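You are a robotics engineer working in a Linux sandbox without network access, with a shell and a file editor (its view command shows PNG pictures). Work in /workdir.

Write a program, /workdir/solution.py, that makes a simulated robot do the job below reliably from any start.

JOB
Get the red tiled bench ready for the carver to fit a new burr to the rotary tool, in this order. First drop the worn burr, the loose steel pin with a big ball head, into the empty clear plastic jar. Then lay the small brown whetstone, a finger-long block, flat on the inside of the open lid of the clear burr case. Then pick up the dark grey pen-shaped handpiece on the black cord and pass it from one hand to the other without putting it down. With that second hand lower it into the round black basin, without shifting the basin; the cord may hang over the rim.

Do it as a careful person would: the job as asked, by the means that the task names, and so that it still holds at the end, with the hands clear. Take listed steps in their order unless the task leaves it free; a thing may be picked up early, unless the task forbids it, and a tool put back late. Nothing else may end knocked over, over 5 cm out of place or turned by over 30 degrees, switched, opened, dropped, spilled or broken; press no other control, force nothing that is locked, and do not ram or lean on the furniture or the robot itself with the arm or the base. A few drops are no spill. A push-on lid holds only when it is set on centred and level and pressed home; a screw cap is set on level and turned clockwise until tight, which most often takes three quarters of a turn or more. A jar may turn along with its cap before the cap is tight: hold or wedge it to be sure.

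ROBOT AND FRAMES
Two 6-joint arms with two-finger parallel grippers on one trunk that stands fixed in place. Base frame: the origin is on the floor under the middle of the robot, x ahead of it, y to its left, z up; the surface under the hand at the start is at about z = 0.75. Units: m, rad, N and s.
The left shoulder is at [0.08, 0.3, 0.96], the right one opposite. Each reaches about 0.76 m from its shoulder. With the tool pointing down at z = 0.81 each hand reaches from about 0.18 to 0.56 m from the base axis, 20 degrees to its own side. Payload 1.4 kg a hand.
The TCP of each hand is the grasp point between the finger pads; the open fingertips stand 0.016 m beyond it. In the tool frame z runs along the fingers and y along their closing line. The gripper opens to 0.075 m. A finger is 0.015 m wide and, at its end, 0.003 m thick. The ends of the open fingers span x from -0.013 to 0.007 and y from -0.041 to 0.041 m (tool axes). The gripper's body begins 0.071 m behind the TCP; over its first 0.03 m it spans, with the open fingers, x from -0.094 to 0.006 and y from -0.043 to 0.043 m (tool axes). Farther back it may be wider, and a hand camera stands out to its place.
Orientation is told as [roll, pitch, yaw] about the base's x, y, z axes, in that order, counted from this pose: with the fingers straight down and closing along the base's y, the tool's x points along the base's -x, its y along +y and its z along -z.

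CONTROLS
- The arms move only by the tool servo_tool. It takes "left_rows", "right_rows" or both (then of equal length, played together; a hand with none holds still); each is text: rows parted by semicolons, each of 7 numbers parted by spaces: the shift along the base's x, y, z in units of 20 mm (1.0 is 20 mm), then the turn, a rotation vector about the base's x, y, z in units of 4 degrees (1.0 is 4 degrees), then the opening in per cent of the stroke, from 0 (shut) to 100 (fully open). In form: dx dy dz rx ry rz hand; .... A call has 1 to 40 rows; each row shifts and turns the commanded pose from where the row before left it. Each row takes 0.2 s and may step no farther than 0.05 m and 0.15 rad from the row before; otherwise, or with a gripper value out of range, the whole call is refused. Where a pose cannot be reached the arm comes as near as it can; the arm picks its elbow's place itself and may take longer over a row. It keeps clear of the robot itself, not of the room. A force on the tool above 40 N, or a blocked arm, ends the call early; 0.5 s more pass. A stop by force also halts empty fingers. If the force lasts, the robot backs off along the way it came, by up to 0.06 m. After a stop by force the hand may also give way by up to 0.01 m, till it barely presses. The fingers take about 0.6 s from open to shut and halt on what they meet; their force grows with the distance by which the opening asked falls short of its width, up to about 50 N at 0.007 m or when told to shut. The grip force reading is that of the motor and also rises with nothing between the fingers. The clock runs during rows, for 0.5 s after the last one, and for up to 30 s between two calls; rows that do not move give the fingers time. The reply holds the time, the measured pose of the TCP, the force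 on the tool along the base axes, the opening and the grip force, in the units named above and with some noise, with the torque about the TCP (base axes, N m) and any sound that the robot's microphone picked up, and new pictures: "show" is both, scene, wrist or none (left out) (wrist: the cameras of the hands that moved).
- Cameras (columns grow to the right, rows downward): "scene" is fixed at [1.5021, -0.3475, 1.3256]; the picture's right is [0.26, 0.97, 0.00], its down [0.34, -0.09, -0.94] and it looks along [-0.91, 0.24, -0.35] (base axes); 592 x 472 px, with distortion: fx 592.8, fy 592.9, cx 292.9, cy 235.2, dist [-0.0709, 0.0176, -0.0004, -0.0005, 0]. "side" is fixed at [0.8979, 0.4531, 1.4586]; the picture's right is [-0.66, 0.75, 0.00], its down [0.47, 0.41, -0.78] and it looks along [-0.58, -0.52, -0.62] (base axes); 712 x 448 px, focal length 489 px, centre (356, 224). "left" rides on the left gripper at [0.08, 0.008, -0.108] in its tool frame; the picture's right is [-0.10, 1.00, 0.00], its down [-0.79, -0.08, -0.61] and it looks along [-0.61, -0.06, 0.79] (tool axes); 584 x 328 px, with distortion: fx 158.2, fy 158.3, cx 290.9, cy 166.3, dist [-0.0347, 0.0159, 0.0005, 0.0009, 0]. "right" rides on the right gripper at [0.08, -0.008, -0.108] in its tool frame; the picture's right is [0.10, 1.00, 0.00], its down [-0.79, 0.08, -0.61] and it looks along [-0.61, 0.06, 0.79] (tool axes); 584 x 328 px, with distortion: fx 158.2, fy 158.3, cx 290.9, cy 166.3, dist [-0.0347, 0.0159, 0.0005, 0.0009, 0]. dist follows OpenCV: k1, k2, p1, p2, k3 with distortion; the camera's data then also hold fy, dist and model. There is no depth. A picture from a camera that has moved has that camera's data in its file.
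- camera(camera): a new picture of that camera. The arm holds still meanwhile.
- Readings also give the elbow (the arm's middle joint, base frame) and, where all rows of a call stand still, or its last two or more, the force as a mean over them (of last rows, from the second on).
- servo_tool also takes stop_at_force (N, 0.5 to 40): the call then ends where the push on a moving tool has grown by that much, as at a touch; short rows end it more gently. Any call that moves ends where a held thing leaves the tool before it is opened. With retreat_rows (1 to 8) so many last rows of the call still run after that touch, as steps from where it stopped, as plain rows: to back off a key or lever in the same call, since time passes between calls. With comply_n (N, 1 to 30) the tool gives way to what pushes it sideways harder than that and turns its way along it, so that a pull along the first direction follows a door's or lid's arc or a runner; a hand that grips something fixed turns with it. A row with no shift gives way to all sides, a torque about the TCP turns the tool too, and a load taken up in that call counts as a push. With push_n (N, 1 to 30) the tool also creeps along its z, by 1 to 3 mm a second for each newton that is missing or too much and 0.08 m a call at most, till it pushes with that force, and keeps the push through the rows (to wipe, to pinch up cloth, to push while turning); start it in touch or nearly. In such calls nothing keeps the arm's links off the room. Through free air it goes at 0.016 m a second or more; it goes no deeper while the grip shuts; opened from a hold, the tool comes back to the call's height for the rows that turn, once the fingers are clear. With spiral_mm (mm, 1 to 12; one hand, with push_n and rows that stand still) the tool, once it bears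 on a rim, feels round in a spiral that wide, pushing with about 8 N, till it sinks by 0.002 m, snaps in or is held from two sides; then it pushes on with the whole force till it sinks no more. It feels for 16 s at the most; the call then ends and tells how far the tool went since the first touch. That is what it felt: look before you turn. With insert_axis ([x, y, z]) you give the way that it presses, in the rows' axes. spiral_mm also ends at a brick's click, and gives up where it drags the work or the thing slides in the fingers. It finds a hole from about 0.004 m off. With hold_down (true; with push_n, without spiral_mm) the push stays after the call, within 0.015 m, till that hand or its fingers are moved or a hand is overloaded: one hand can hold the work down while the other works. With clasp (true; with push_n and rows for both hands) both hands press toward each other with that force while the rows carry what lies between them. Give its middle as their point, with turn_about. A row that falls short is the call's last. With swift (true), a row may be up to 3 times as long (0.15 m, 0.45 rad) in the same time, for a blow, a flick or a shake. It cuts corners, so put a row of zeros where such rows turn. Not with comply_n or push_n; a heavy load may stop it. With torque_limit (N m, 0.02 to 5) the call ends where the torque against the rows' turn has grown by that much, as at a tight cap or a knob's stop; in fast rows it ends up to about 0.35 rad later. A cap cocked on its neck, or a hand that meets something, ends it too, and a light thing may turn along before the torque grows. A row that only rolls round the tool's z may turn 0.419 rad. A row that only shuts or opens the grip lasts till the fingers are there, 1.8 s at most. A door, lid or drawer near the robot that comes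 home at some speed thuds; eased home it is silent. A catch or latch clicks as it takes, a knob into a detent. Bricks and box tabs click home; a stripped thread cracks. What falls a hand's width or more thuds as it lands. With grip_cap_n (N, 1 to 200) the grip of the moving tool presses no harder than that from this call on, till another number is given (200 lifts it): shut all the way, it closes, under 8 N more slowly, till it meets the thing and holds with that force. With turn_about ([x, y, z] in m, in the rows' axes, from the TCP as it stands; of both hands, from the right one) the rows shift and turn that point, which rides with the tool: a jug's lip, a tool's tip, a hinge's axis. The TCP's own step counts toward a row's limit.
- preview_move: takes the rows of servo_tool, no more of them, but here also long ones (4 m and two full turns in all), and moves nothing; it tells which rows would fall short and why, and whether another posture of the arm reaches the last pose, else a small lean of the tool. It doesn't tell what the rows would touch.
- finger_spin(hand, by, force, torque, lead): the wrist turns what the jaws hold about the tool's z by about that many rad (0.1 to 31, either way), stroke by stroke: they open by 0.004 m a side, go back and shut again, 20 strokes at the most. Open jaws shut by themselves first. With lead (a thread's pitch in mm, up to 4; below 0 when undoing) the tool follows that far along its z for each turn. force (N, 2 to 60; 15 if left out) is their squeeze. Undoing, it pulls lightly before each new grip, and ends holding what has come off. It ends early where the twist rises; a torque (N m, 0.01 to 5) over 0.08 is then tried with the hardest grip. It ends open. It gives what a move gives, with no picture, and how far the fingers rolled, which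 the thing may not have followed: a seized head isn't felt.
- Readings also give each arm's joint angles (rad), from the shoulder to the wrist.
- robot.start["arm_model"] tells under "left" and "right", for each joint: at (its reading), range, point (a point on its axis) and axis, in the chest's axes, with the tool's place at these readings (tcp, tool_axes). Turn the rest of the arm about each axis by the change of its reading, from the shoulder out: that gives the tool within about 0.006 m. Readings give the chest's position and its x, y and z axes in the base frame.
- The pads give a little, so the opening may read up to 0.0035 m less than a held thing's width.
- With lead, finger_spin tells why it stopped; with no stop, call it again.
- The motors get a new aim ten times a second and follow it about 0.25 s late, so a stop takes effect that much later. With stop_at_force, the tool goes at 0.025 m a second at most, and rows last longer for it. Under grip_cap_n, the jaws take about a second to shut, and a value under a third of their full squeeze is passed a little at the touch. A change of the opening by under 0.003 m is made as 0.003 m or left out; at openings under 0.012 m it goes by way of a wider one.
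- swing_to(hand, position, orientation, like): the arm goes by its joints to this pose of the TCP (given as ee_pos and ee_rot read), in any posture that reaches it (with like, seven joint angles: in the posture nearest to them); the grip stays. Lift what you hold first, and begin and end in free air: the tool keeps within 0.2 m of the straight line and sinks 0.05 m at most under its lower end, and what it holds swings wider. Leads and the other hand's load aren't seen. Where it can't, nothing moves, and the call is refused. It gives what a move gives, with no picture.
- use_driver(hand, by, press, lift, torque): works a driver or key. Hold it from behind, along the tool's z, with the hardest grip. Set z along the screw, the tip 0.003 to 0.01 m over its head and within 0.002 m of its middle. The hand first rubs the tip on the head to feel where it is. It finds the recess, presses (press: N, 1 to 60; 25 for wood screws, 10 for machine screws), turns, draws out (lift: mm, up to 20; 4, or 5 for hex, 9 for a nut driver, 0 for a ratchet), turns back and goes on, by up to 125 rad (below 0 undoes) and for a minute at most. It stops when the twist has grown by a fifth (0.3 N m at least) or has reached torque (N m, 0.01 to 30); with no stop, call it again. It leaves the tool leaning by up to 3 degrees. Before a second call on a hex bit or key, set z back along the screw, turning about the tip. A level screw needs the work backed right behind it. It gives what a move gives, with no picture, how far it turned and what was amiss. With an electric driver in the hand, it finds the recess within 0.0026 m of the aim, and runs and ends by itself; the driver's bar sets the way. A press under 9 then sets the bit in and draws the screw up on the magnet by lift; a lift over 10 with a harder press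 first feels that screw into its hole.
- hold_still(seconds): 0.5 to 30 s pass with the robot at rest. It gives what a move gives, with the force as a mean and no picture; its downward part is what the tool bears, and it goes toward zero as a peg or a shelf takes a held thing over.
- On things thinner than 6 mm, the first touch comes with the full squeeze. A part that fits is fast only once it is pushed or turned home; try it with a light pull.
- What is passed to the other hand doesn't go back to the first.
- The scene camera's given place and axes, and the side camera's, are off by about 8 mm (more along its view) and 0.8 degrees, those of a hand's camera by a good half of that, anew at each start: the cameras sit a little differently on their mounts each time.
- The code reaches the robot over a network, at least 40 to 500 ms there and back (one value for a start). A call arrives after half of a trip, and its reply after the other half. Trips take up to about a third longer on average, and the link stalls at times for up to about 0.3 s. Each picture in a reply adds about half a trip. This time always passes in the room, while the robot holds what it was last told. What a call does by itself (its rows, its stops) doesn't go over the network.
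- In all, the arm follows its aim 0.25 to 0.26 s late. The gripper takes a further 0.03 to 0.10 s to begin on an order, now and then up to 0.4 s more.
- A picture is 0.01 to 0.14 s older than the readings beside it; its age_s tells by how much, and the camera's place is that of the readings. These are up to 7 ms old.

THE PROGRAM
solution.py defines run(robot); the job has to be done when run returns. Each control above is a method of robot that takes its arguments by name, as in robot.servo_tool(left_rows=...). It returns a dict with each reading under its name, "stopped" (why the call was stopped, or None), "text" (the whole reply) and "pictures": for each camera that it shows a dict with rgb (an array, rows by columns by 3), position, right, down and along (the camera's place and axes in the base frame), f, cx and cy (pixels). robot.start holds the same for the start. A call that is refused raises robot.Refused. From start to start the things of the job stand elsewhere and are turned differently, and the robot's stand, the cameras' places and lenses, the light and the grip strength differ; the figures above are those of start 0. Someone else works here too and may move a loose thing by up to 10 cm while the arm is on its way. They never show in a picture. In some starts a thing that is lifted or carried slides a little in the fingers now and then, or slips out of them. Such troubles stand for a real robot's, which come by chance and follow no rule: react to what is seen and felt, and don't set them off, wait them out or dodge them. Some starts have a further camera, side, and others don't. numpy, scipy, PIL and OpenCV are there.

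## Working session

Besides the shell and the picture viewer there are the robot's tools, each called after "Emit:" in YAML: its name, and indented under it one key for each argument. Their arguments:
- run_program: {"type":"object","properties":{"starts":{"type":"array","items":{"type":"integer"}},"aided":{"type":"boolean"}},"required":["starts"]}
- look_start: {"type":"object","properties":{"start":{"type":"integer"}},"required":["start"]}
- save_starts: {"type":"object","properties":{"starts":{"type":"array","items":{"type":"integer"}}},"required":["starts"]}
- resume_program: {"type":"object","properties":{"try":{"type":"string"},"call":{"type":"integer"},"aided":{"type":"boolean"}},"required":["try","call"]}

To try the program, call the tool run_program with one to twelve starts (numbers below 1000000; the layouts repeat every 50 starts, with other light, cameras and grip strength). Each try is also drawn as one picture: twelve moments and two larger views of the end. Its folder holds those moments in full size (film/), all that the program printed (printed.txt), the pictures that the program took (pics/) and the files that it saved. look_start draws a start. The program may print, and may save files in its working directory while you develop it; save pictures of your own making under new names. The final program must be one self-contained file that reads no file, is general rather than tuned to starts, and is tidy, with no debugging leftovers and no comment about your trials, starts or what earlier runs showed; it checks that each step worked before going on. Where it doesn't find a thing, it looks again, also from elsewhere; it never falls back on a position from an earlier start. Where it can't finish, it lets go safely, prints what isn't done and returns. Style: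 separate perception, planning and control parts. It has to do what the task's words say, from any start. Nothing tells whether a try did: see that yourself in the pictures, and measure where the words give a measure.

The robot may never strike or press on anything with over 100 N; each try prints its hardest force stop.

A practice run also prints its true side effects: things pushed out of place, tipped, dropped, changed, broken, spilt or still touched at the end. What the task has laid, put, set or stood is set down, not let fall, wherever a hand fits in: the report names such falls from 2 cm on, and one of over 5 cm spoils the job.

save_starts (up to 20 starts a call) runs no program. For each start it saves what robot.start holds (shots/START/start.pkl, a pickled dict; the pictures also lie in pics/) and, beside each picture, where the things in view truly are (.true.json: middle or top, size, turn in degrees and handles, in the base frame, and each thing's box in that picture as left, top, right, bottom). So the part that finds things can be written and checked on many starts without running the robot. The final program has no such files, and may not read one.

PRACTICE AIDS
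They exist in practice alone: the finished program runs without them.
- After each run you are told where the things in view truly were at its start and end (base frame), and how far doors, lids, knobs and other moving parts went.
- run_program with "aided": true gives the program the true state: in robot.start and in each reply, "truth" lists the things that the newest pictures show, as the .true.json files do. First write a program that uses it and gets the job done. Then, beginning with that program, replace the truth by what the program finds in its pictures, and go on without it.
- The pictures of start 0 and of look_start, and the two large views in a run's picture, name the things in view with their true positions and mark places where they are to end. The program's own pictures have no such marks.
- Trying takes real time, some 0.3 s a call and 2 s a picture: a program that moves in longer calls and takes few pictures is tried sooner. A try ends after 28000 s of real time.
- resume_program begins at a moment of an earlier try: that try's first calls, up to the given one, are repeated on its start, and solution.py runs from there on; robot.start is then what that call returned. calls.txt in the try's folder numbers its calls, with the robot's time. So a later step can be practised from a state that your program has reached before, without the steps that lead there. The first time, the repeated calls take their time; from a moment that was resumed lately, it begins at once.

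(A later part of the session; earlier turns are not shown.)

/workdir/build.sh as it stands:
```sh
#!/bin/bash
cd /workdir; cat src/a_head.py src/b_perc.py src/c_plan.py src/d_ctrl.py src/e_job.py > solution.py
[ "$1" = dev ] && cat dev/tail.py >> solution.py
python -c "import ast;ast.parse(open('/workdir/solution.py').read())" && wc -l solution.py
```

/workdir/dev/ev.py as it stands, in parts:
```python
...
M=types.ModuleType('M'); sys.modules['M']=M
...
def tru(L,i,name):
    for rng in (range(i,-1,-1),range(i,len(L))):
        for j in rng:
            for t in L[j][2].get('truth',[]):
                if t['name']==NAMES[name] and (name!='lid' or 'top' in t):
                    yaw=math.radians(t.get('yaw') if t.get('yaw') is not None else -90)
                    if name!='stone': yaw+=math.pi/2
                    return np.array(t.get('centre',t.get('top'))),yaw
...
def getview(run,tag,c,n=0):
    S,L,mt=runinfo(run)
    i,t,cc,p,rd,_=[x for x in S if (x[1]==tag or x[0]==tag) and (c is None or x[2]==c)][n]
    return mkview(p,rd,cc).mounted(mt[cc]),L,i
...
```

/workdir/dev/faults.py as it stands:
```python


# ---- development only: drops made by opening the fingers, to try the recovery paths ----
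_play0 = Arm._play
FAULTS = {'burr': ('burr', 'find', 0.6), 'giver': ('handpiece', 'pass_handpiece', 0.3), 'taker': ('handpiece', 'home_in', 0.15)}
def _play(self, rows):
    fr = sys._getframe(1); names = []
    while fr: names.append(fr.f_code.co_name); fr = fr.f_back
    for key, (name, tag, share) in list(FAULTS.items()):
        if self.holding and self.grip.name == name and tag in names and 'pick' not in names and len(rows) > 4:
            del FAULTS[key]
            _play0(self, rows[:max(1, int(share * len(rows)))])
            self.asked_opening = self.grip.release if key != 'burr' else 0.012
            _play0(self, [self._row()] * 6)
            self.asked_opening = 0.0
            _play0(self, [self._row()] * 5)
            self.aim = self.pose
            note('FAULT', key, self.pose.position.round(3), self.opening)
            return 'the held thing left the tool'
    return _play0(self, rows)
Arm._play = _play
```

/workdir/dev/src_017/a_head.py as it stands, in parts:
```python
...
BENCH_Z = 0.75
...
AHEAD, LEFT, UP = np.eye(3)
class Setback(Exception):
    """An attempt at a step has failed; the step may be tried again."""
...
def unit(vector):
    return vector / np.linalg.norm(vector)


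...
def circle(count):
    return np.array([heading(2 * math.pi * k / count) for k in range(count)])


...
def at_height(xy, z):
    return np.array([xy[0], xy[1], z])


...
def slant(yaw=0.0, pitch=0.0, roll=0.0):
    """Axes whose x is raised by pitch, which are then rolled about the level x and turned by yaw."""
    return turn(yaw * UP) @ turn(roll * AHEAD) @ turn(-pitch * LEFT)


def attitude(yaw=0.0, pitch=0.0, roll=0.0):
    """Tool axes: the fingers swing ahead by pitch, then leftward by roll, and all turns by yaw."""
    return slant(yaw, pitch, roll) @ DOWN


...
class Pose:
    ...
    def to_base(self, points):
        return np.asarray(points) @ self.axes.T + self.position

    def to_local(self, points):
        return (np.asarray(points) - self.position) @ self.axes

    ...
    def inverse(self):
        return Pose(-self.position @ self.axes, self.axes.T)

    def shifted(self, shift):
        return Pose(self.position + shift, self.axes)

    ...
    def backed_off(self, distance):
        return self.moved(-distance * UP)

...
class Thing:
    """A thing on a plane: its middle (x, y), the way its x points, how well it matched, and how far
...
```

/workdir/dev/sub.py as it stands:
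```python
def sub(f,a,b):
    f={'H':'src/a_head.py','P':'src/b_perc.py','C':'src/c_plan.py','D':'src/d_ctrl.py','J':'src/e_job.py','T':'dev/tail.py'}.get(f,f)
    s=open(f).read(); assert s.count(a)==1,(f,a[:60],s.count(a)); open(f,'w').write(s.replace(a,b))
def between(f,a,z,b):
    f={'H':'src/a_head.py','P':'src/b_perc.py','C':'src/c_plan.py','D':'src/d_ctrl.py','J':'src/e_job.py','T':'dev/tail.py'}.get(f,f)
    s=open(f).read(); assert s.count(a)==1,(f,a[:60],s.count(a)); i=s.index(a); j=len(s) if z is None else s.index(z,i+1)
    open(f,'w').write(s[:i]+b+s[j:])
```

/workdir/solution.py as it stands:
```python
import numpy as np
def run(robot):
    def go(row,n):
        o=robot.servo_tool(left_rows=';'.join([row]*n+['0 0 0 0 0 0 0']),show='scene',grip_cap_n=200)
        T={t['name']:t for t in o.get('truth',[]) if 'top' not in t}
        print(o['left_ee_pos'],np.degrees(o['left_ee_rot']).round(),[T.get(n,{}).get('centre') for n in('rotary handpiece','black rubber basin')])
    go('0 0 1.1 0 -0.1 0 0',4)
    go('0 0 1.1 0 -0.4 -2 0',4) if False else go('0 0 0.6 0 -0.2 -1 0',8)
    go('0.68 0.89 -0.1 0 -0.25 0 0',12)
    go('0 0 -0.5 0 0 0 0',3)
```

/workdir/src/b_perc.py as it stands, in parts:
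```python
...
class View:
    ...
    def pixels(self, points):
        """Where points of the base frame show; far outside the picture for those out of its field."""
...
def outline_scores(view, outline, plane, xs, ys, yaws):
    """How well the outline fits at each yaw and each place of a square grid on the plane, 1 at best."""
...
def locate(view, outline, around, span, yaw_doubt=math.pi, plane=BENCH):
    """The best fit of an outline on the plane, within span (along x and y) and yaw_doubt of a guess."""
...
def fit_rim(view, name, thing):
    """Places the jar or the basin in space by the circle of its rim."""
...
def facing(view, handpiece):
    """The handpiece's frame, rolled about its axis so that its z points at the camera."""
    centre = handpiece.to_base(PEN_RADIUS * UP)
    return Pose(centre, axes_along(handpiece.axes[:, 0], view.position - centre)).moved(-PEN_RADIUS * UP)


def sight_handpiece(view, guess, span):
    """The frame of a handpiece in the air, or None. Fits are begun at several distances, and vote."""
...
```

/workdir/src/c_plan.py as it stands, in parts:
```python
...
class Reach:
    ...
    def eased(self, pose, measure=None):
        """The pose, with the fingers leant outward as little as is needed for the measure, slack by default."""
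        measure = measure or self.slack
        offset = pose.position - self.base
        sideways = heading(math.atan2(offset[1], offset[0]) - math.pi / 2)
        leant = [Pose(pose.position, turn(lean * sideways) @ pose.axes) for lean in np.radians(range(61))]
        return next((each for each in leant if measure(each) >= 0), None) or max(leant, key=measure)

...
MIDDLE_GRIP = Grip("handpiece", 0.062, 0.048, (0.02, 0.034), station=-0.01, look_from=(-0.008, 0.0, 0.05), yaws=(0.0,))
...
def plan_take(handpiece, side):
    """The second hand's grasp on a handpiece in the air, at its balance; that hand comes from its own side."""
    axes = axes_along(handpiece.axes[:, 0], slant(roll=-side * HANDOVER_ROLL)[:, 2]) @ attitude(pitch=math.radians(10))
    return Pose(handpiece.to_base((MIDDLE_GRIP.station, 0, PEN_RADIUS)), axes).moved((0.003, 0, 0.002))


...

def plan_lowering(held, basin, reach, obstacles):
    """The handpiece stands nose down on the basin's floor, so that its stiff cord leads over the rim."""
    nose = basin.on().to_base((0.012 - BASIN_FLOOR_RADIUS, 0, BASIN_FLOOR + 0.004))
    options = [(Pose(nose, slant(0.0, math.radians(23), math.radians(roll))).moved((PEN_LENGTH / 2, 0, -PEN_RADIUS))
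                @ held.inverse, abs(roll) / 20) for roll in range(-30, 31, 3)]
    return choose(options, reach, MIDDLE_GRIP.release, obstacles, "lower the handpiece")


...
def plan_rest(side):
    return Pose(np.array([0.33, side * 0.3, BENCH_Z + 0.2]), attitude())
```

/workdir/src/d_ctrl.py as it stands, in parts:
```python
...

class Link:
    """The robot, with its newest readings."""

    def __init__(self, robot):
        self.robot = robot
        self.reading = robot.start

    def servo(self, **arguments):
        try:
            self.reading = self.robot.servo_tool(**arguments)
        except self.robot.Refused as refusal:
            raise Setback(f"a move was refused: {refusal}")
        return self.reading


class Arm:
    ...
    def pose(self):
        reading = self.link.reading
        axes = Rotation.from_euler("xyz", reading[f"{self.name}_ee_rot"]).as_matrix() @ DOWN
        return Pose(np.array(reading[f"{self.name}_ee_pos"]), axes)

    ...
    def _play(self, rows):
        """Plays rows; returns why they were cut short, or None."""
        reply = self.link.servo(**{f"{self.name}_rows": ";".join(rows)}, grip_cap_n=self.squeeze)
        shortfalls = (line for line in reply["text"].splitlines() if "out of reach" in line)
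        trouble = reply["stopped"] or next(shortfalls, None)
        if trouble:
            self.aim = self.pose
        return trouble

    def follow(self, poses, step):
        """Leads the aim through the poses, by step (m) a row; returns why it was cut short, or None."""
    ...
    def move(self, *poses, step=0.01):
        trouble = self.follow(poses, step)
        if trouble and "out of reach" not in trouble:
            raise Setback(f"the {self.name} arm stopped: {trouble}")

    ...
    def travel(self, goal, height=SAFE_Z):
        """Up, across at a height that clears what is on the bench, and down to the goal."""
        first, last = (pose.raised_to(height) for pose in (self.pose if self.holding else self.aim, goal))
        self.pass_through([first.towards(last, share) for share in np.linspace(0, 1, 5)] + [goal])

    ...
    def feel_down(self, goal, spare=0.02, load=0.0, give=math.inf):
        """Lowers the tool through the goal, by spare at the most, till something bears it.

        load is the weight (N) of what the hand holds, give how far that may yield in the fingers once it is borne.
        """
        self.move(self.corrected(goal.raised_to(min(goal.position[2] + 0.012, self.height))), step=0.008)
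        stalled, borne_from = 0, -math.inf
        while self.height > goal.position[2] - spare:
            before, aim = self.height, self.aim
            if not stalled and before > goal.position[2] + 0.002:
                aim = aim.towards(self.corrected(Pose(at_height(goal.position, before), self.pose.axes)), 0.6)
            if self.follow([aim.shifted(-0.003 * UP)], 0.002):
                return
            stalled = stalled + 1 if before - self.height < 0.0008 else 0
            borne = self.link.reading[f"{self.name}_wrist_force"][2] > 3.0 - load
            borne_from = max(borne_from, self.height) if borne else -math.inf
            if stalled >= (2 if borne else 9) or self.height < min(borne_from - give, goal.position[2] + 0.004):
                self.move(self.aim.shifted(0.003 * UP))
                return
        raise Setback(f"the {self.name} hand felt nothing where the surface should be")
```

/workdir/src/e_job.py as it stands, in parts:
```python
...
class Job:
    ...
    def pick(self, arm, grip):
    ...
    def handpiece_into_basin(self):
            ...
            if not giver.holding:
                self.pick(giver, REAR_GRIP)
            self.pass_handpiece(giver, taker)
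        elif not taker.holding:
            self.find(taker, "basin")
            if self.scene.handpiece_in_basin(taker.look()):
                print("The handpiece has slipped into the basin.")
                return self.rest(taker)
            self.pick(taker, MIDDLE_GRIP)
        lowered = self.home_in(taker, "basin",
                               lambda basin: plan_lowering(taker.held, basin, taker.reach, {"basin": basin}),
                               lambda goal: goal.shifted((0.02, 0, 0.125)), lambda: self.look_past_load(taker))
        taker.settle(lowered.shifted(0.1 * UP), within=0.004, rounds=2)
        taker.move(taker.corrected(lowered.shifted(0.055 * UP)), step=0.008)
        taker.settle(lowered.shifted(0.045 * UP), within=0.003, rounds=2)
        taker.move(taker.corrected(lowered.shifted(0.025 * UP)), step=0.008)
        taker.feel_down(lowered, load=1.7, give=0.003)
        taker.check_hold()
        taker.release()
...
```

Emit:
resume_program:
  try: "018_start17"
  call: 222
  aided: true

```text
start 17: the program ran to its end; ended at 380 s after 4 calls; force stops 0; side effects: collet ring is still touched; picture: runs/020_start17/film.png
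truly, at the start (base frame, m): round burr middle [0.406, -0.17, 0.753], turned -90.0 degrees; plastic jar top [0.5, -0.35, 0.753], turned -90.0 degrees; small whetstone middle [0.365, 0.289, 0.757], turned 88.0 degrees; burr case lid top [0.513, 0.23, 0.754], turned -90.0 degrees; rotary handpiece middle [0.54, -0.21, 0.763], turned -90.0 degrees; black rubber basin top [0.52, 0.02, 0.754], turned -90.0 degrees; glue bottle middle [0.45, 0.45, 0.799], turned -90.0 degrees; burr case lid middle [0.513, 0.23, 0.753], turned to 180.0 degrees (shut 0.0, open 180.0); plastic jar middle [0.5, -0.35, 0.797], turned -90.0 degrees; marking scriber middle [0.38, 0.533, 0.759], turned -90.0 degrees; drum burr middle [0.593, 0.279, 0.772], turned -90.0 degrees; flame burr middle [0.59, 0.256, 0.77], turned -90.0 degrees; cone burr middle [0.593, 0.262, 0.772], turned -90.0 degrees; drum burr middle [0.59, 0.25, 0.77], turned -90.0 degrees; burr rack middle [0.58, 0.23, 0.762], turned to 38.7 degrees (shut 0.0, open 75.0); ball burr middle [0.589, 0.244, 0.769], turned -90.0 degrees
truly, at the end (base frame, m): plastic jar top [0.497, -0.351, 0.753], turned -91.0 degrees; small whetstone middle [0.513, 0.233, 0.761], turned 91.0 degrees; burr case lid top [0.512, 0.23, 0.754], turned -90.0 degrees; rotary handpiece middle [0.53, 0.029, 0.838], turned -65.0 degrees; black rubber basin top [0.528, 0.026, 0.754], turned -83.0 degrees; collet ring middle [0.53, 0.029, 0.838], turned to 0.0 degrees (shut 0.0, open 60.0); black rubber basin middle [0.528, 0.026, 0.786], turned -83.0 degrees; needle burr middle [0.592, 0.181, 0.772], turned -90.0 degrees; ball burr middle [0.591, 0.187, 0.771], turned -90.0 degrees; drum burr middle [0.588, 0.192, 0.769], turned -89.0 degrees; flame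 burr middle [0.592, 0.198, 0.772], turned -90.0 degrees; burr case lid middle [0.511, 0.23, 0.753], turned to 180.0 degrees (shut 0.0, open 180.0); drum burr middle [0.592, 0.221, 0.772], turned -90.0 degrees; flame burr middle [0.589, 0.227, 0.77], turned -90.0 degrees; burr rack middle [0.578, 0.23, 0.762], turned to 38.3 degrees (shut 0.0, open 75.0); burr case middle [0.589, 0.23, 0.756], turned -90.0 degrees
truly, parts that move: burr case lid turns from 0 (shut) to 180 (open) degrees: 180 at the start, 180 to 180 on the way, 180 at the end; burr rack turns from 0 (shut) to 75 (open) degrees: 38.7 at the start, 38.3 to 38.7 on the way, 38.3 at the end; collet ring turns from 0 (shut) to 60 (open) degrees: -0 at the start, -0 to -0 on the way, 0 at the end; burr case lid turns from 0 (shut) to 180 (open) degrees: 180 at the start, 180 to 180 on the way, 180 at the end
[0.3555, -0.1785, 0.8703] [-13.  -1.  32.] [[0.367, -0.178, 0.854], [0.52, 0.02, 0.786]]
[0.355, -0.1779, 0.8813] [-13.  -1.  28.] [[0.373, -0.186, 0.881], [0.52, 0.02, 0.786]]
[0.5117, 0.0295, 0.8579] [-20. -10.  28.] [[0.528, 0.03, 0.852], [0.528, 0.026, 0.786]]
[0.5131, 0.0287, 0.8423] [-21. -11.  28.] [[0.53, 0.029, 0.838], [0.528, 0.026, 0.786]]
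```

```bash
cd /workdir; python - <<'E'
import sys; sys.path.insert(0,'dev')
from sub import *
sub('C','''    return Pose(np.array([0.33, side * 0.3, BENCH_Z + 0.2]), attitude())''','''    return Pose(np.array([0.28, side * 0.42, BENCH_Z + 0.2]), attitude())''')
sub('C','''def plan_lowering(held, basin, reach, obstacles):''','''def beside_basin(basin, side, reach):
    """From here the handpiece goes over the rim sideways, and its cord isn't dragged along the basin's wall."""
    return reach.eased(Pose(at_height(basin.xy - (0.02, side * 0.2), BENCH_Z + 0.15), attitude(pitch=math.radians(10))))


def plan_lowering(held, basin, reach, obstacles):''')
sub('J','''            self.pick(taker, MIDDLE_GRIP)
''','''            self.pick(taker, MIDDLE_GRIP)
            taker.travel(beside_basin(things["basin"], taker.side, taker.reach))
''')
sub('D','''            if self.follow([aim.shifted(-0.003 * UP)], 0.002):
                return
''','''            trouble = self.follow([aim.shifted(-0.003 * UP)], 0.002)
            if trouble and OUT_OF_REACH in trouble and self.height > goal.position[2] + 0.008:
                raise Setback(f"the {self.name} hand can't get down")
            if trouble:
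                return
''')
sub('D','''if "out of reach" in line)''','''if OUT_OF_REACH in line)''')
sub('D','''if trouble and "out of reach" not in trouble:''','''if trouble and OUT_OF_REACH not in trouble:''')
sub('D','''class Link:''','''OUT_OF_REACH = "out of reach"


class Link:''')
E
grep -c 'feel_down.*out of reach' runs/01[1-7]_*/notes.txt | grep -v ':0'; grep -h 'STOP' runs/01[1-7]_*/notes.txt | cut -d' ' -f3,4-14 | sed 's/row [0-9]*//' | sort | uniq -c
sed -i "s/^FAULTS = .*/FAULTS = {'taker': ('handpiece', 'home_in', 0.15)}/" dev/faults.py; ./build.sh dev; cat dev/faults.py >> solution.py
```

```text
      2 stone_onto_lid/home_in/approach stopped in  (left hand): the held thing left the
1509 solution.py
```

Emit:
run_program:
  starts: [8,17,5,11]
  aided: true

```text
start 8: the program ran to its end; ended at 553 s after 303 calls; force stops 0; side effects: handpiece was dropped, not set down; rotary handpiece was let fall 5 cm into its place; picture: runs/021_start8/film.png
truly, at the start (base frame, m): round burr middle [0.356, -0.12, 0.753], turned -90.0 degrees; plastic jar top [0.45, -0.3, 0.753], turned -90.0 degrees; small whetstone middle [0.296, 0.287, 0.757], turned 180.0 degrees; burr case lid top [0.463, 0.28, 0.754], turned -90.0 degrees; rotary handpiece middle [0.49, -0.16, 0.763], turned -90.0 degrees; black rubber basin top [0.47, 0.07, 0.754], turned -90.0 degrees; plastic jar middle [0.45, -0.3, 0.797], turned -90.0 degrees; collet ring middle [0.491, -0.16, 0.763], turned to 0.0 degrees (shut 0.0, open 60.0); handpiece rest middle [0.61, -0.4, 0.765], turned -90.0 degrees; handpiece cord middle [0.646, -0.237, 0.757]; black rubber basin middle [0.47, 0.07, 0.786], turned -90.0 degrees; burr case lid middle [0.463, 0.28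, 0.753], turned to 180.0 degrees (shut 0.0, open 180.0); pale stick offcut middle [0.736, -0.158, 0.756], turned -68.0 degrees; power switch middle [0.787, -0.366, 0.842], turned to -14.0 degrees (shut -14.0, open 14.0); needle burr middle [0.543, 0.231, 0.772], turned -90.0 degrees; ball burr middle [0.542, 0.237, 0.771], turned -90.0 degrees
truly, at the end (base frame, m): round burr middle [0.445, -0.303, 0.757], turned -101.0 degrees; plastic jar top [0.45, -0.3, 0.753], turned -90.0 degrees; small whetstone middle [0.462, 0.283, 0.761], turned 88.0 degrees; burr case lid top [0.466, 0.281, 0.754], turned -90.0 degrees; rotary handpiece middle [0.443, -0.133, 0.764], turned -76.0 degrees; black rubber basin top [0.47, 0.07, 0.754], turned -90.0 degrees; glue bottle middle [0.4, 0.5, 0.799], turned -90.0 degrees; plastic jar middle [0.45, -0.3, 0.797], turned -90.0 degrees; marking scriber middle [0.33, 0.583, 0.759], turned -90.0 degrees; burr case lid middle [0.466, 0.281, 0.753], turned to 180.0 degrees (shut 0.0, open 180.0); drum burr middle [0.546, 0.33, 0.772], turned -90.0 degrees; needle burr middle [0.544, 0.318, 0.771], turned -90.0 degrees; ball burr middle [0.544, 0.324, 0.771], turned -90.0 degrees; cone burr middle [0.546, 0.313, 0.772], turned -90.0 degrees; flame burr middle [0.543, 0.307, 0.77], turned -90.0 degrees; drum burr middle [0.543, 0.301, 0.769], turned -90.0 degrees
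truly, parts that move: collet ring turns from 0 (shut) to 60 (open) degrees: 0 at the start, 0 to 0.1 on the way, -0 at the end; burr case lid turns from 0 (shut) to 180 (open) degrees: 180 at the start, 180 to 180 on the way, 180 at the end; power switch turns from -14 (shut) to 14 (open) degrees: -14 at the start, -14 to -14 on the way, -14 at the end; speed dial turns from 0 (shut) to 270 (open) degrees: 0 at the start, 0 to 0 on the way, 0 at the end; burr rack turns from 0 (shut) to 75 (open) degrees: 38.7 at the start, 38.1 to 38.7 on the way, 38.1 at the end; burr case lid turns from 0 (shut) to 180 (open) degrees: 180 at the start, 180 to 180 on the way, 180 at the end; direction switch slides from 0 (shut) to 16 (open) mm: 0 at the start, 0 to 0 on the way, 0 at the end
Setback in passing the handpiece and lowering it into the basin: the second hand can't make out the handpiece.
Setback in passing the handpiece and lowering it into the basin: the left arm stopped: the held thing left the tool.
Setback in passing the handpiece and lowering it into the basin: the looks at the basin don't agree.
Setback in passing the handpiece and lowering it into the basin: the looks at the basin don't agree.
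Setback in passing the handpiece and lowering it into the basin: the looks at the basin don't agree.
Setback in passing the handpiece and lowering it into the basin: the looks at the basin don't agree.
Not done: passing the handpiece and lowering it into the basin.

start 17: the program ran to its end; ended at 330 s after 194 calls; force stops 0; side effects: none; picture: runs/021_start17/film.png
truly, at the start (base frame, m): round burr middle [0.406, -0.17, 0.753], turned -90.0 degrees; plastic jar top [0.5, -0.35, 0.753], turned -90.0 degrees; small whetstone middle [0.365, 0.289, 0.757], turned 88.0 degrees; burr case lid top [0.513, 0.23, 0.754], turned -90.0 degrees; rotary handpiece middle [0.54, -0.21, 0.763], turned -90.0 degrees; black rubber basin top [0.52, 0.02, 0.754], turned -90.0 degrees; glue bottle middle [0.45, 0.45, 0.799], turned -90.0 degrees; burr case lid middle [0.513, 0.23, 0.753], turned to 180.0 degrees (shut 0.0, open 180.0); plastic jar middle [0.5, -0.35, 0.797], turned -90.0 degrees; marking scriber middle [0.38, 0.533, 0.759], turned -90.0 degrees; drum burr middle [0.593, 0.279, 0.772], turned -90.0 degrees; flame burr middle [0.59, 0.256, 0.77], turned -90.0 degrees; cone burr middle [0.593, 0.262, 0.772], turned -90.0 degrees; drum burr middle [0.59, 0.25, 0.77], turned -90.0 degrees; burr rack middle [0.58, 0.23, 0.762], turned to 38.7 degrees (shut 0.0, open 75.0); ball burr middle [0.589, 0.244, 0.769], turned -90.0 degrees
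truly, at the end (base frame, m): round burr middle [0.495, -0.349, 0.757], turned -80.0 degrees; plastic jar top [0.5, -0.35, 0.753], turned -90.0 degrees; small whetstone middle [0.512, 0.233, 0.761], turned 92.0 degrees; burr case lid top [0.512, 0.23, 0.754], turned -90.0 degrees; rotary handpiece middle [0.533, 0.016, 0.788], turned -91.0 degrees; black rubber basin top [0.52, 0.02, 0.754], turned -90.0 degrees; glue bottle middle [0.45, 0.45, 0.799], turned -90.0 degrees; marking scriber middle [0.38, 0.533, 0.759], turned -90.0 degrees; plastic jar middle [0.5, -0.35, 0.797], turned -90.0 degrees; burr case lid middle [0.512, 0.23, 0.753], turned to 180.0 degrees (shut 0.0, open 180.0); drum burr middle [0.592, 0.279, 0.772], turned -90.0 degrees; ball burr middle [0.59, 0.273, 0.771], turned -90.0 degrees; needle burr middle [0.59, 0.268, 0.771], turned -90.0 degrees; cone burr middle [0.592, 0.262, 0.772], turned -90.0 degrees; flame burr middle [0.589, 0.256, 0.77], turned -90.0 degrees; drum burr middle [0.589, 0.25, 0.77], turned -90.0 degrees
truly, parts that move: burr case lid turns from 0 (shut) to 180 (open) degrees: 180 at the start, 180 to 180 on the way, 180 at the end; burr rack turns from 0 (shut) to 75 (open) degrees: 38.7 at the start, 38.6 to 38.7 on the way, 38.6 at the end; collet ring turns from 0 (shut) to 60 (open) degrees: 0 at the start, 0 to 13.4 on the way, 13.4 at the end; power switch turns from -14 (shut) to 14 (open) degrees: -14 at the start, -14 to -14 on the way, -14 at the end; direction switch slides from 0 (shut) to 16 (open) mm: 0 at the start, 0 to 0 on the way, 0 at the end; burr case lid turns from 0 (shut) to 180 (open) degrees: 180 at the start, 180 to 180 on the way, 180 at the end
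Setback in passing the handpiece and lowering it into the basin: the left arm stopped: the held thing left the tool.
Done.

start 5: the program ran to its end; ended at 318 s after 181 calls; force stops 0; side effects: none; picture: runs/021_start5/film.png
truly, at the start (base frame, m): round burr middle [0.406, -0.12, 0.753], turned -90.0 degrees; plastic jar top [0.5, -0.3, 0.753], turned -90.0 degrees; small whetstone middle [0.34, 0.367, 0.757], turned 139.0 degrees; burr case lid top [0.513, 0.28, 0.754], turned -90.0 degrees; rotary handpiece middle [0.54, -0.16, 0.763], turned -90.0 degrees; black rubber basin top [0.52, 0.07, 0.754], turned -90.0 degrees; plastic jar middle [0.5, -0.3, 0.797], turned -90.0 degrees; burr case lid middle [0.513, 0.28, 0.753], turned to 180.0 degrees (shut 0.0, open 180.0); burr rack middle [0.58, 0.28, 0.762], turned to 38.7 degrees (shut 0.0, open 75.0); flame burr middle [0.59, 0.306, 0.77], turned -90.0 degrees; ball burr middle [0.589, 0.294, 0.769], turned -90.0 degrees; needle burr middle [0.593, 0.289, 0.772], turned -90.0 degrees; drum burr middle [0.59, 0.3, 0.77], turned -90.0 degrees; flame burr middle [0.59, 0.277, 0.77], turned -90.0 degrees; ball burr middle [0.591, 0.324, 0.771], turned -90.0 degrees; cone burr middle [0.593, 0.312, 0.772], turned -90.0 degrees
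truly, at the end (base frame, m): round burr middle [0.494, -0.301, 0.757], turned -103.0 degrees; plastic jar top [0.5, -0.3, 0.753], turned -90.0 degrees; small whetstone middle [0.512, 0.28, 0.761], turned 91.0 degrees; burr case lid top [0.513, 0.28, 0.754], turned -90.0 degrees; rotary handpiece middle [0.529, 0.064, 0.787], turned -103.0 degrees; black rubber basin top [0.52, 0.07, 0.754], turned -90.0 degrees; glue bottle middle [0.45, 0.5, 0.799], turned -90.0 degrees; plastic jar middle [0.5, -0.3, 0.797], turned -90.0 degrees; marking scriber middle [0.38, 0.583, 0.759], turned -90.0 degrees; burr case lid middle [0.512, 0.28, 0.753], turned to 180.0 degrees (shut 0.0, open 180.0); needle burr middle [0.591, 0.318, 0.771], turned -90.0 degrees; drum burr middle [0.593, 0.329, 0.772], turned -90.0 degrees; ball burr middle [0.591, 0.324, 0.771], turned -90.0 degrees; flame burr middle [0.59, 0.306, 0.77], turned -90.0 degrees; cone burr middle [0.593, 0.312, 0.772], turned -90.0 degrees; drum burr middle [0.589, 0.3, 0.77], turned -90.0 degrees
truly, parts that move: burr case lid turns from 0 (shut) to 180 (open) degrees: 180 at the start, 180 to 180 on the way, 180 at the end; burr rack turns from 0 (shut) to 75 (open) degrees: 38.7 at the start, 38.6 to 38.7 on the way, 38.6 at the end; collet ring turns from 0 (shut) to 60 (open) degrees: 0 at the start, 0 to 0.1 on the way, 0 at the end; power switch turns from -14 (shut) to 14 (open) degrees: -14 at the start, -14 to -14 on the way, -14 at the end; direction switch slides from 0 (shut) to 16 (open) mm: 0 at the start, 0 to 0 on the way, 0 at the end; burr case lid turns from 0 (shut) to 180 (open) degrees: 180 at the start, 180 to 180 on the way, 180 at the end
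Setback in passing the handpiece and lowering it into the basin: the left arm stopped: the held thing left the tool.
Done.

start 11: the program ran to its end; ended at 316 s after 192 calls; force stops 0; side effects: none; picture: runs/021_start11/film.png
truly, at the start (base frame, m): round burr middle [0.356, -0.12, 0.753], turned -90.0 degrees; plastic jar top [0.45, -0.3, 0.753], turned -90.0 degrees; small whetstone middle [0.368, 0.338, 0.757], turned 92.0 degrees; burr case lid top [0.463, 0.28, 0.754], turned -90.0 degrees; rotary handpiece middle [0.49, -0.16, 0.763], turned -90.0 degrees; black rubber basin top [0.47, 0.07, 0.754], turned -90.0 degrees; plastic jar middle [0.45, -0.3, 0.797], turned -90.0 degrees; burr case lid middle [0.463, 0.28, 0.753], turned to 180.0 degrees (shut 0.0, open 180.0); burr rack middle [0.53, 0.28, 0.762], turned to 38.7 degrees (shut 0.0, open 75.0); flame burr middle [0.54, 0.306, 0.77], turned -90.0 degrees; needle burr middle [0.541, 0.318, 0.771], turned -90.0 degrees; needle burr middle [0.543, 0.289, 0.772], turned -90.0 degrees; drum burr middle [0.54, 0.3, 0.77], turned -90.0 degrees; flame burr middle [0.54, 0.277, 0.77], turned -90.0 degrees; cone burr middle [0.543, 0.312, 0.772], turned -90.0 degrees; ball burr middle [0.541, 0.324, 0.771], turned -90.0 degrees
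truly, at the end (base frame, m): round burr middle [0.445, -0.301, 0.757], turned -95.0 degrees; plastic jar top [0.45, -0.3, 0.753], turned -90.0 degrees; small whetstone middle [0.458, 0.279, 0.761], turned -88.0 degrees; burr case lid top [0.463, 0.28, 0.754], turned -90.0 degrees; rotary handpiece middle [0.492, 0.065, 0.788], turned -97.0 degrees; black rubber basin top [0.47, 0.07, 0.754], turned -90.0 degrees; glue bottle middle [0.4, 0.5, 0.799], turned -90.0 degrees; plastic jar middle [0.45, -0.3, 0.797], turned -90.0 degrees; marking scriber middle [0.33, 0.583, 0.759], turned -90.0 degrees; burr case lid middle [0.463, 0.28, 0.753], turned to 180.0 degrees (shut 0.0, open 180.0); drum burr middle [0.543, 0.329, 0.772], turned -90.0 degrees; needle burr middle [0.541, 0.318, 0.771], turned -90.0 degrees; ball burr middle [0.541, 0.323, 0.771], turned -90.0 degrees; cone burr middle [0.543, 0.312, 0.772], turned -90.0 degrees; flame burr middle [0.54, 0.306, 0.77], turned -90.0 degrees; drum burr middle [0.54, 0.3, 0.77], turned -90.0 degrees
truly, parts that move: burr case lid turns from 0 (shut) to 180 (open) degrees: 180 at the start, 180 to 180 on the way, 180 at the end; burr rack turns from 0 (shut) to 75 (open) degrees: 38.7 at the start, 38.6 to 38.7 on the way, 38.6 at the end; collet ring turns from 0 (shut) to 60 (open) degrees: 0 at the start, 0 to 13.3 on the way, 13.3 at the end; burr case lid turns from 0 (shut) to 180 (open) degrees: 180 at the start, 180 to 180 on the way, 180 at the end; power switch turns from -14 (shut) to 14 (open) degrees: -14 at the start, -14 to -14 on the way, -14 at the end; direction switch slides from 0 (shut) to 16 (open) mm: 0 at the start, 0 to 0 on the way, 0 at the end
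Setback in passing the handpiece and lowering it into the basin: the left arm stopped: the held thing left the tool.
Done.
```

```bash
cd /workdir; head -2 runs/021_start8/notes.txt; grep -A100 'track handpiece' runs/021_start8/notes.txt | grep -v ' op 0' | cut -c1-150 | head -70
```

```text
mount [1.  1.3 3.9]
mount [-0.6 -6.1 -0.1]
103 track handpiece pick/find/spot [ 0.496 -0.162] 3 s=0.93 rise=0 err=[ 6. -2.] 3
105 track handpiece pick/home_in [ 0.492 -0.158] 3 s=0.87 rise=0 err=[2. 2.] 3
126 sight None
129 sight None
129 !! Setback in passing the handpiece and lowering it into the basin: the second hand can't make out the handpiece.
140 sight at [  9. -36.  75.] moved [ 10. -38.  -1.] axis [ 2. 11.]
142 sight at [ 1. -2. 33.] moved [ 6. -0. -2.] axis [-0.  8.]
144 sight at [-5. -1. -1.] moved [-1.  1.  0.] axis [-1. 15.]
FAULT taker [ 0.394 -0.124  0.908] 0.0
153 !! Setback in passing the handpiece and lowering it into the basin: the left arm stopped: the held thing left the tool.
162 track basin find/spot [0.495 0.04 ] 0 s=0.68 rise=28 err=[ 25. -30.] 0
163 shows HANDPIECE_IN_BASIN 0.31
165 track handpiece pick/find/spot [ 0.43  -0.166] 18 s=0.92 rise=0 err=[  2. -34.] 1
167 track handpiece pick/home_in [ 0.418 -0.162] 20 s=0.78 rise=0 err=[-10. -30.] 3
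169 track handpiece pick/home_in [ 0.429 -0.158] 17 s=0.67 rise=0 err=[  1. -26.] -0
184 track basin home_in/look_past_load NONE
186 track basin home_in/find/spot NONE
188 track basin home_in/find/spot [0.468 0.05 ] 0 s=0.78 rise=6 err=[ -2. -20.] 0
190 track basin home_in/look_past_load NONE
192 track basin home_in/find/spot [0.479 0.046] 0 s=0.71 rise=14 err=[  9. -24.] 0
194 track basin home_in/look_past_load NONE
196 track basin home_in/find/spot [0.484 0.043] 0 s=0.67 rise=20 err=[ 14. -27.] 0
198 track basin home_in/look_past_load NONE
200 track basin home_in/find/spot NONE
202 track basin home_in/find/spot [0.469 0.051] 0 s=0.74 rise=7 err=[ -1. -19.] 0
204 track basin home_in/look_past_load NONE
206 track basin home_in/find/spot [0.483 0.044] 0 s=0.68 rise=20 err=[ 13. -26.] 0
208 track basin home_in/look_past_load [0.463 0.048] 0 s=0.57 rise=2 err=[ -7. -22.] 0
208 !! Setback in passing the handpiece and lowering it into the basin: the looks at the basin don't agree.
214 track basin home_in/look_past_load NONE
216 track basin home_in/find/spot [0.474 0.048] 0 s=0.69 rise=11 err=[  4. -22.] 0
218 track basin home_in/look_past_load NONE
220 track basin home_in/find/spot [0.478 0.045] 0 s=0.66 rise=15 err=[  8. -25.] 0
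222 track basin home_in/look_past_load [0.465 0.05 ] 0 s=0.55 rise=5 err=[ -5. -20.] 0
224 track basin home_in/look_past_load NONE
226 track basin home_in/find/spot [0.474 0.048] 0 s=0.68 rise=10 err=[  4. -22.] 0
228 track basin home_in/look_past_load NONE
230 track basin home_in/find/spot [0.485 0.042] 0 s=0.66 rise=22 err=[ 15. -28.] 0
232 track basin home_in/look_past_load [0.464 0.048] 0 s=0.56 rise=7 err=[ -6. -22.] 0
232 !! Setback in passing the handpiece and lowering it into the basin: the looks at the basin don't agree.
238 track basin home_in/look_past_load NONE
240 track basin home_in/find/spot [0.472 0.048] 0 s=0.70 rise=8 err=[  2. -22.] 0
242 track basin home_in/look_past_load NONE
244 track basin home_in/find/spot [0.484 0.042] 0 s=0.67 rise=22 err=[ 14. -28.] 0
246 track basin home_in/look_past_load NONE
248 track basin home_in/find/spot [0.493 0.037] 0 s=0.57 rise=31 err=[ 23. -33.] 0
250 track basin home_in/look_past_load [0.473 0.041] 0 s=0.62 rise=14 err=[  3. -29.] 0
252 track basin home_in/look_past_load NONE
254 track basin home_in/find/spot [0.487 0.04 ] 0 s=0.67 rise=26 err=[ 17. -30.] 0
256 track basin home_in/look_past_load NONE
258 track basin home_in/find/spot [0.477 0.047] 0 s=0.69 rise=12 err=[  7. -23.] 0
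258 !! Setback in passing the handpiece and lowering it into the basin: the looks at the basin don't agree.
264 track basin home_in/look_past_load NONE
266 track basin home_in/find/spot [0.488 0.04 ] 0 s=0.66 rise=26 err=[ 18. -30.] 0
268 track basin home_in/look_past_load NONE
270 track basin home_in/find/spot [0.483 0.044] 0 s=0.68 rise=18 err=[ 13. -26.] 0
272 track basin home_in/look_past_load NONE
274 track basin home_in/find/spot [0.474 0.049] 0 s=0.69 rise=8 err=[  4. -21.] 0
276 track basin home_in/look_past_load NONE
278 track basin home_in/find/spot [0.473 0.05 ] 0 s=0.71 rise=8 err=[  3. -20.] 0
280 track basin home_in/look_past_load NONE
282 track basin home_in/find/spot [0.479 0.046] 0 s=0.69 rise=15 err=[  9. -24.] 0
284 track basin home_in/look_past_load NONE
286 track basin home_in/find/spot [0.473 0.05 ] 0 s=0.70 rise=8 err=[  3. -20.] 0
286 !! Setback in passing the handpiece and lowering it into the basin: the looks at the basin don't agree.
303 !! Not done: passing the handpiece and lowering it into the basin.
time 553.2 calls 304
```

```bash
cd /workdir/dev; cat > t_f3.py <<'E'
from ev import *
import cv2
ims=[]
run='021_start8'
for i in (126,129,140,184,190,196):
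    v,L,i=getview(run,i,None)
    im=v.picture['rgb'].copy()
    if i>180:
        c,yaw=tru(L,i,'basin'); g=M.Thing(np.array([0.468,0.05]))
        th=M.locate(v,M.OUTLINES['basin'],g,0.024); r=M.fit_rim(v,'basin',th)
        print(i,v.pose.position.round(3),th.xy.round(3),round(th.score,2),r.xy.round(3),round(r.score,2),round(r.rise,3))
        for T,col in((th,(0,255,0)),(r,(0,128,255))):
            for a,b in v.pixels(T.on().to_base(M.BASIN_RADIUS*M.circle(60)+M.BASIN_HEIGHT*M.UP)): 
                if abs(a)<2000 and abs(b)<2000: cv2.circle(im,(int(a),int(b)),1,col,-1)
    else:
        c,_=tru(L,i,'handpiece'); print(i,v.pose.to_local(c).round(3))
    ims.append(im)
cv2.imwrite('g1.png',np.vstack([np.hstack(ims[k:k+2]) for k in (0,2,4)])[...,::-1])
E
python t_f3.py
```

```text
126 [-0.009 -0.006  0.08 ]
129 [-0.011 -0.013  0.035]
140 [-0.01  -0.009  0.079]
184 [0.494 0.038 0.922] [0.492 0.062] 0.37 [0.495 0.085] 0.36 -0.005
190 [0.469 0.05  0.904] [0.496 0.062] 0.46 [0.49  0.076] 0.45 -0.01
196 [0.474 0.03  0.961] [0.503 0.033] 0.7 [0.484 0.044] 0.67 0.02
```

View /workdir/dev/g1.png

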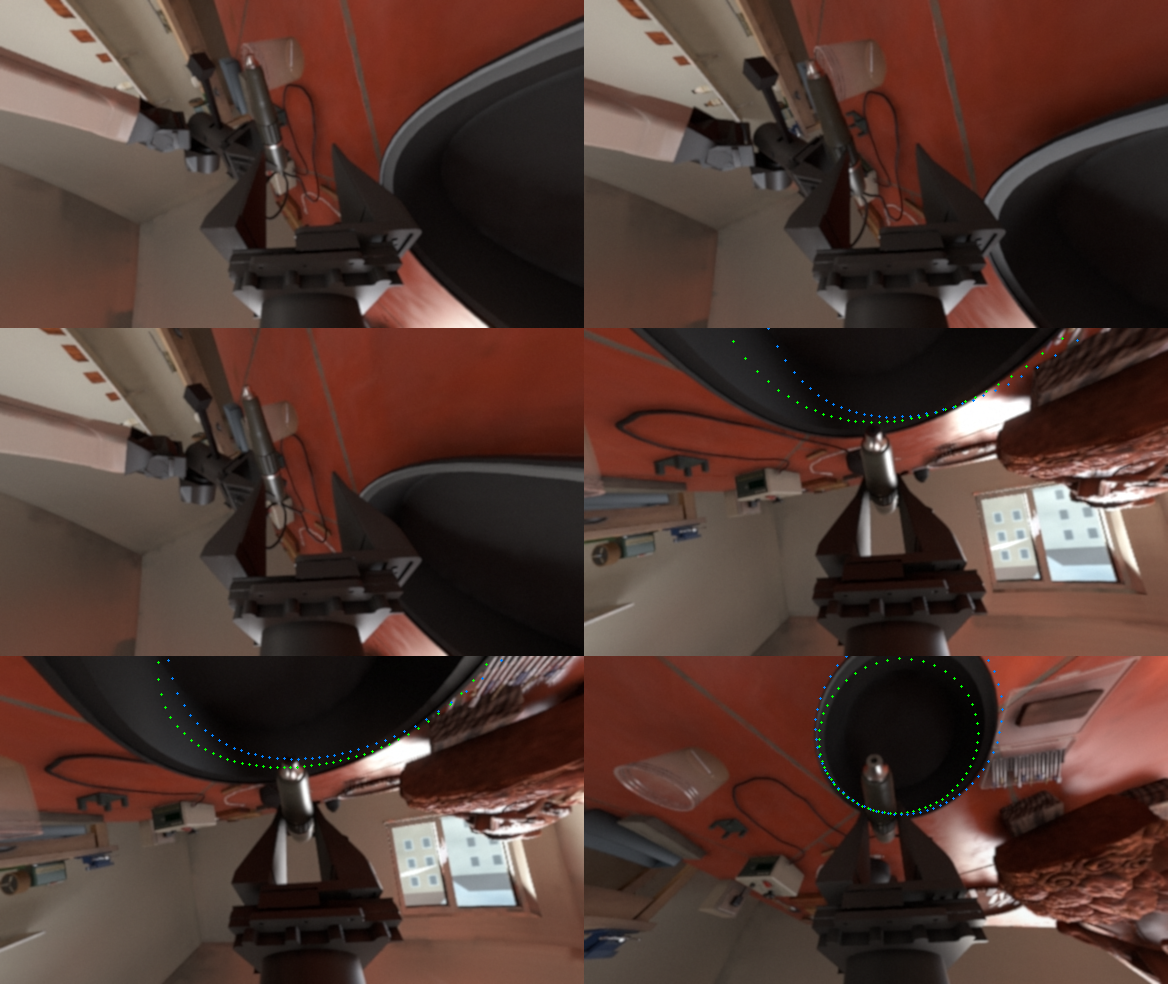

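```bash
cd /workdir/dev; cat t_sight2.py; cat > t_f4.py <<'E'
from ev import *
exec(open('/workdir/src/c_plan.py').read(),M.__dict__)
run='021_start8'
for i,so in ((126,0.075),(129,0.035),(140,0.075)):
    v,L,i=getview(run,i,None)
    rel=M.plan_take(M.Pose(np.zeros(3),M.slant(roll=M.HANDOVER_ROLL)),1).backed_off(so)
    guess=v.pose@rel.inverse@M.Pose(np.zeros(3),M.slant(roll=M.HANDOVER_ROLL))
    for span in(0.045,0.06):
        sc=[]
        middle=np.array([-0.029,0,M.PEN_RADIUS])
        for shift in np.linspace(-0.7,0.7,5)*span:
            plane=M.facing(v,guess.shifted(shift*M.unit(guess.to_base(middle)-v.position)))
            m=M.locate(v,M.HANDPIECE_FRONT,M.Thing(np.zeros(2)),span,0.3,plane); sc.append(f'{m.score:.2f}@{(m.xy*1000).round()}{np.degrees(m.yaw):.0f}')
        p=M.sight_handpiece(v,guess,span)
        print(i,span,sc,None if p is None else (v.pose.to_local(p.to_base((-0.01,0,M.PEN_RADIUS)))*1000).round())
E
python t_f4.py
```

```text
from ev import *
import glob,os
from multiprocessing import Pool
import warnings; warnings.simplefilter('ignore')
def job(run):
    S,L,mt=runinfo(run); out=[]
    for i,t,cc,p,rd,_ in S:
        if 'reach_for' not in t: continue
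        v=mkview(p,rd,cc).mounted(mt[cc]); c,_=tru(L,i,'handpiece')
        g=np.array(rd['right_ee_pos']); Rr=tool(rd,'right')[1]
        first=not out or t0+8<i; t0=i
        ax=M.unit(g-c); ax=M.unit(ax-Rr[:,1]*(ax@Rr[:,1])) ; ax=M.unit(np.array([1,0,0.])*.7+.3*ax)
        y=M.unit(np.cross(M.UP,ax)); axes=np.column_stack([ax,y,np.cross(ax,y)])
        res=[]
        for d in((0,0,0),(0.02,0.005,0.01),(-0.02,-0.005,0.01)) if first else ((0,0,0),(0.012,0,0),(-0.012,0,0)):
            guess=M.Pose(c+d,axes).moved(-M.PEN_RADIUS*M.UP)
            s=M.sight_handpiece(v,guess,0.045 if first else 0.03)
            res.append(None if s is None else (s.to_base((0,0,M.PEN_RADIUS))-c)@v.pose.axes*1000)
        out.append((i,first,res))
    return run,out
if __name__=='__main__':
    runs=[os.path.basename(d) for d in sorted(glob.glob('/workdir/runs/*')) if os.path.basename(d)[:3] in sys.argv[1:]]
    with Pool(2) as P: R=P.map(job,runs)
    dev=[];none=0
    for run,out in R:
        A=np.array([r for i,f,res in out for r in res if r is not None]); med=np.median(A,0); dev+=list(A-med)
        bad=[f"{i}{'F'*f}:{None if r is None else (r-med).round().astype(int)}" for i,f,res in out for r in res if r is None or np.abs(r-med).max()>11]
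        none+=sum(r is None for i,f,res in out for r in res)
        if bad: print(run,med.round(),*dict.fromkeys(bad))
    print(len(dev),'none',none,'sd',np.std(dev,0).round(1))
126 0.045 ['0.54@[ 28. -26.]-8', '0.52@[ 34. -27.]-9', '0.58@[-18. -25.]9', '0.58@[-18. -26.]10', '0.52@[ 26. -21.]-3'] None
126 0.06 ['0.55@[ 25. -26.]-8', '0.53@[ 32. -27.]-8', '0.58@[-18. -25.]9', '0.57@[-18. -26.]11', '0.51@[-12. -34.]3'] None
129 0.045 ['0.54@[  0. -30.]5', '0.55@[ -8. -38.]-1', '0.54@[-14. -40.]3', '0.53@[-15. -45.]-2', '0.54@[ 16. -20.]-1'] [ 13. -32.   1.]
129 0.06 ['0.52@[  0. -27.]6', '0.55@[ -6. -37.]-0', '0.54@[-13. -42.]0', '0.53@[ -7. -44.]-0', '0.55@[ 15. -18.]1'] None
140 0.045 ['0.52@[ 42. -30.]-8', '0.56@[ 43. -33.]-10', '0.61@[-14. -34.]4', '0.61@[-13. -35.]6', '0.57@[-10. -36.]5'] [  8. -36.  75.]
140 0.06 ['0.53@[-16. -56.]8', '0.56@[ 42. -31.]-8', '0.61@[-14. -34.]4', '0.60@[-12. -35.]6', '0.55@[ -8. -38.]4'] [  8. -36.  75.]
```

```bash
cd /workdir/dev; cat > t_f5.py <<'E'
from ev import *
from dataclasses import replace
exec(open('/workdir/src/c_plan.py').read(),M.__dict__)
run='021_start8'; ims=[]
O=M.HANDPIECE_FRONT
for i,so in ((126,0.075),(129,0.035),(140,0.075)):
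    v,L,i=getview(run,i,None)
    rel=M.plan_take(M.Pose(np.zeros(3),M.slant(roll=M.HANDOVER_ROLL)),1).backed_off(so)
    guess=v.pose@rel.inverse@M.Pose(np.zeros(3),M.slant(roll=M.HANDOVER_ROLL))
    plane=M.facing(v,guess)
    m=M.locate(v,O,M.Thing(np.zeros(2)),0.045,0.3,plane)
    print(i,m,[round(float(M.outline_scores(v,replace(O,edges=[replace(e,least_fit=-1)]),plane,m.xy[0]+np.array([0,.0005]),m.xy[1]+np.array([0,.0005]),[m.yaw])[0,0,0]),2) for e in O.edges])
    for src in (v.picture['rgb'],cv2.cvtColor(np.clip(np.nan_to_num(v.channels['dull'],nan=-9)*60+380,0,255).astype(np.uint8),cv2.COLOR_GRAY2RGB)):
        big=cv2.resize(src,None,fx=3,fy=3,interpolation=cv2.INTER_CUBIC)
        for e in O.edges:
            for P,col in((e.inner,(0,255,0)),(e.outer,(0,0,255))):
                for a,b in v.pixels(m.on(plane).to_base(np.c_[P,np.full(len(P),e.levels[0])])): cv2.circle(big,(int(3*a+1),int(3*b+1)),1,col,-1)
        ims.append(big[90:640,600:960])
cv2.imwrite('g1.png',np.vstack([np.hstack(ims[0::2]),np.hstack(ims[1::2])])[...,::-1])
E
python t_f5.py
```

```text
126 Thing(xy=array([-0.01814716, -0.02495609]), yaw=np.float64(0.15609097265380445), score=0.5797528624534607, rise=0.0) [0.76, 0.98, 0.79, 0.24, 0.79, -0.14, 0.77]
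129 Thing(xy=array([-0.01361771, -0.04028022]), yaw=np.float64(0.045985177392542376), score=0.5430935025215149, rise=0.0) [0.35, 0.96, 0.3, 0.59, 0.82, -0.18, 0.86]
140 Thing(xy=array([-0.01417795, -0.03381089]), yaw=np.float64(0.07313559590703989), score=0.6145673394203186, rise=0.0) [0.87, 0.96, 0.82, -0.16, 0.82, -0.18, 0.83]
```

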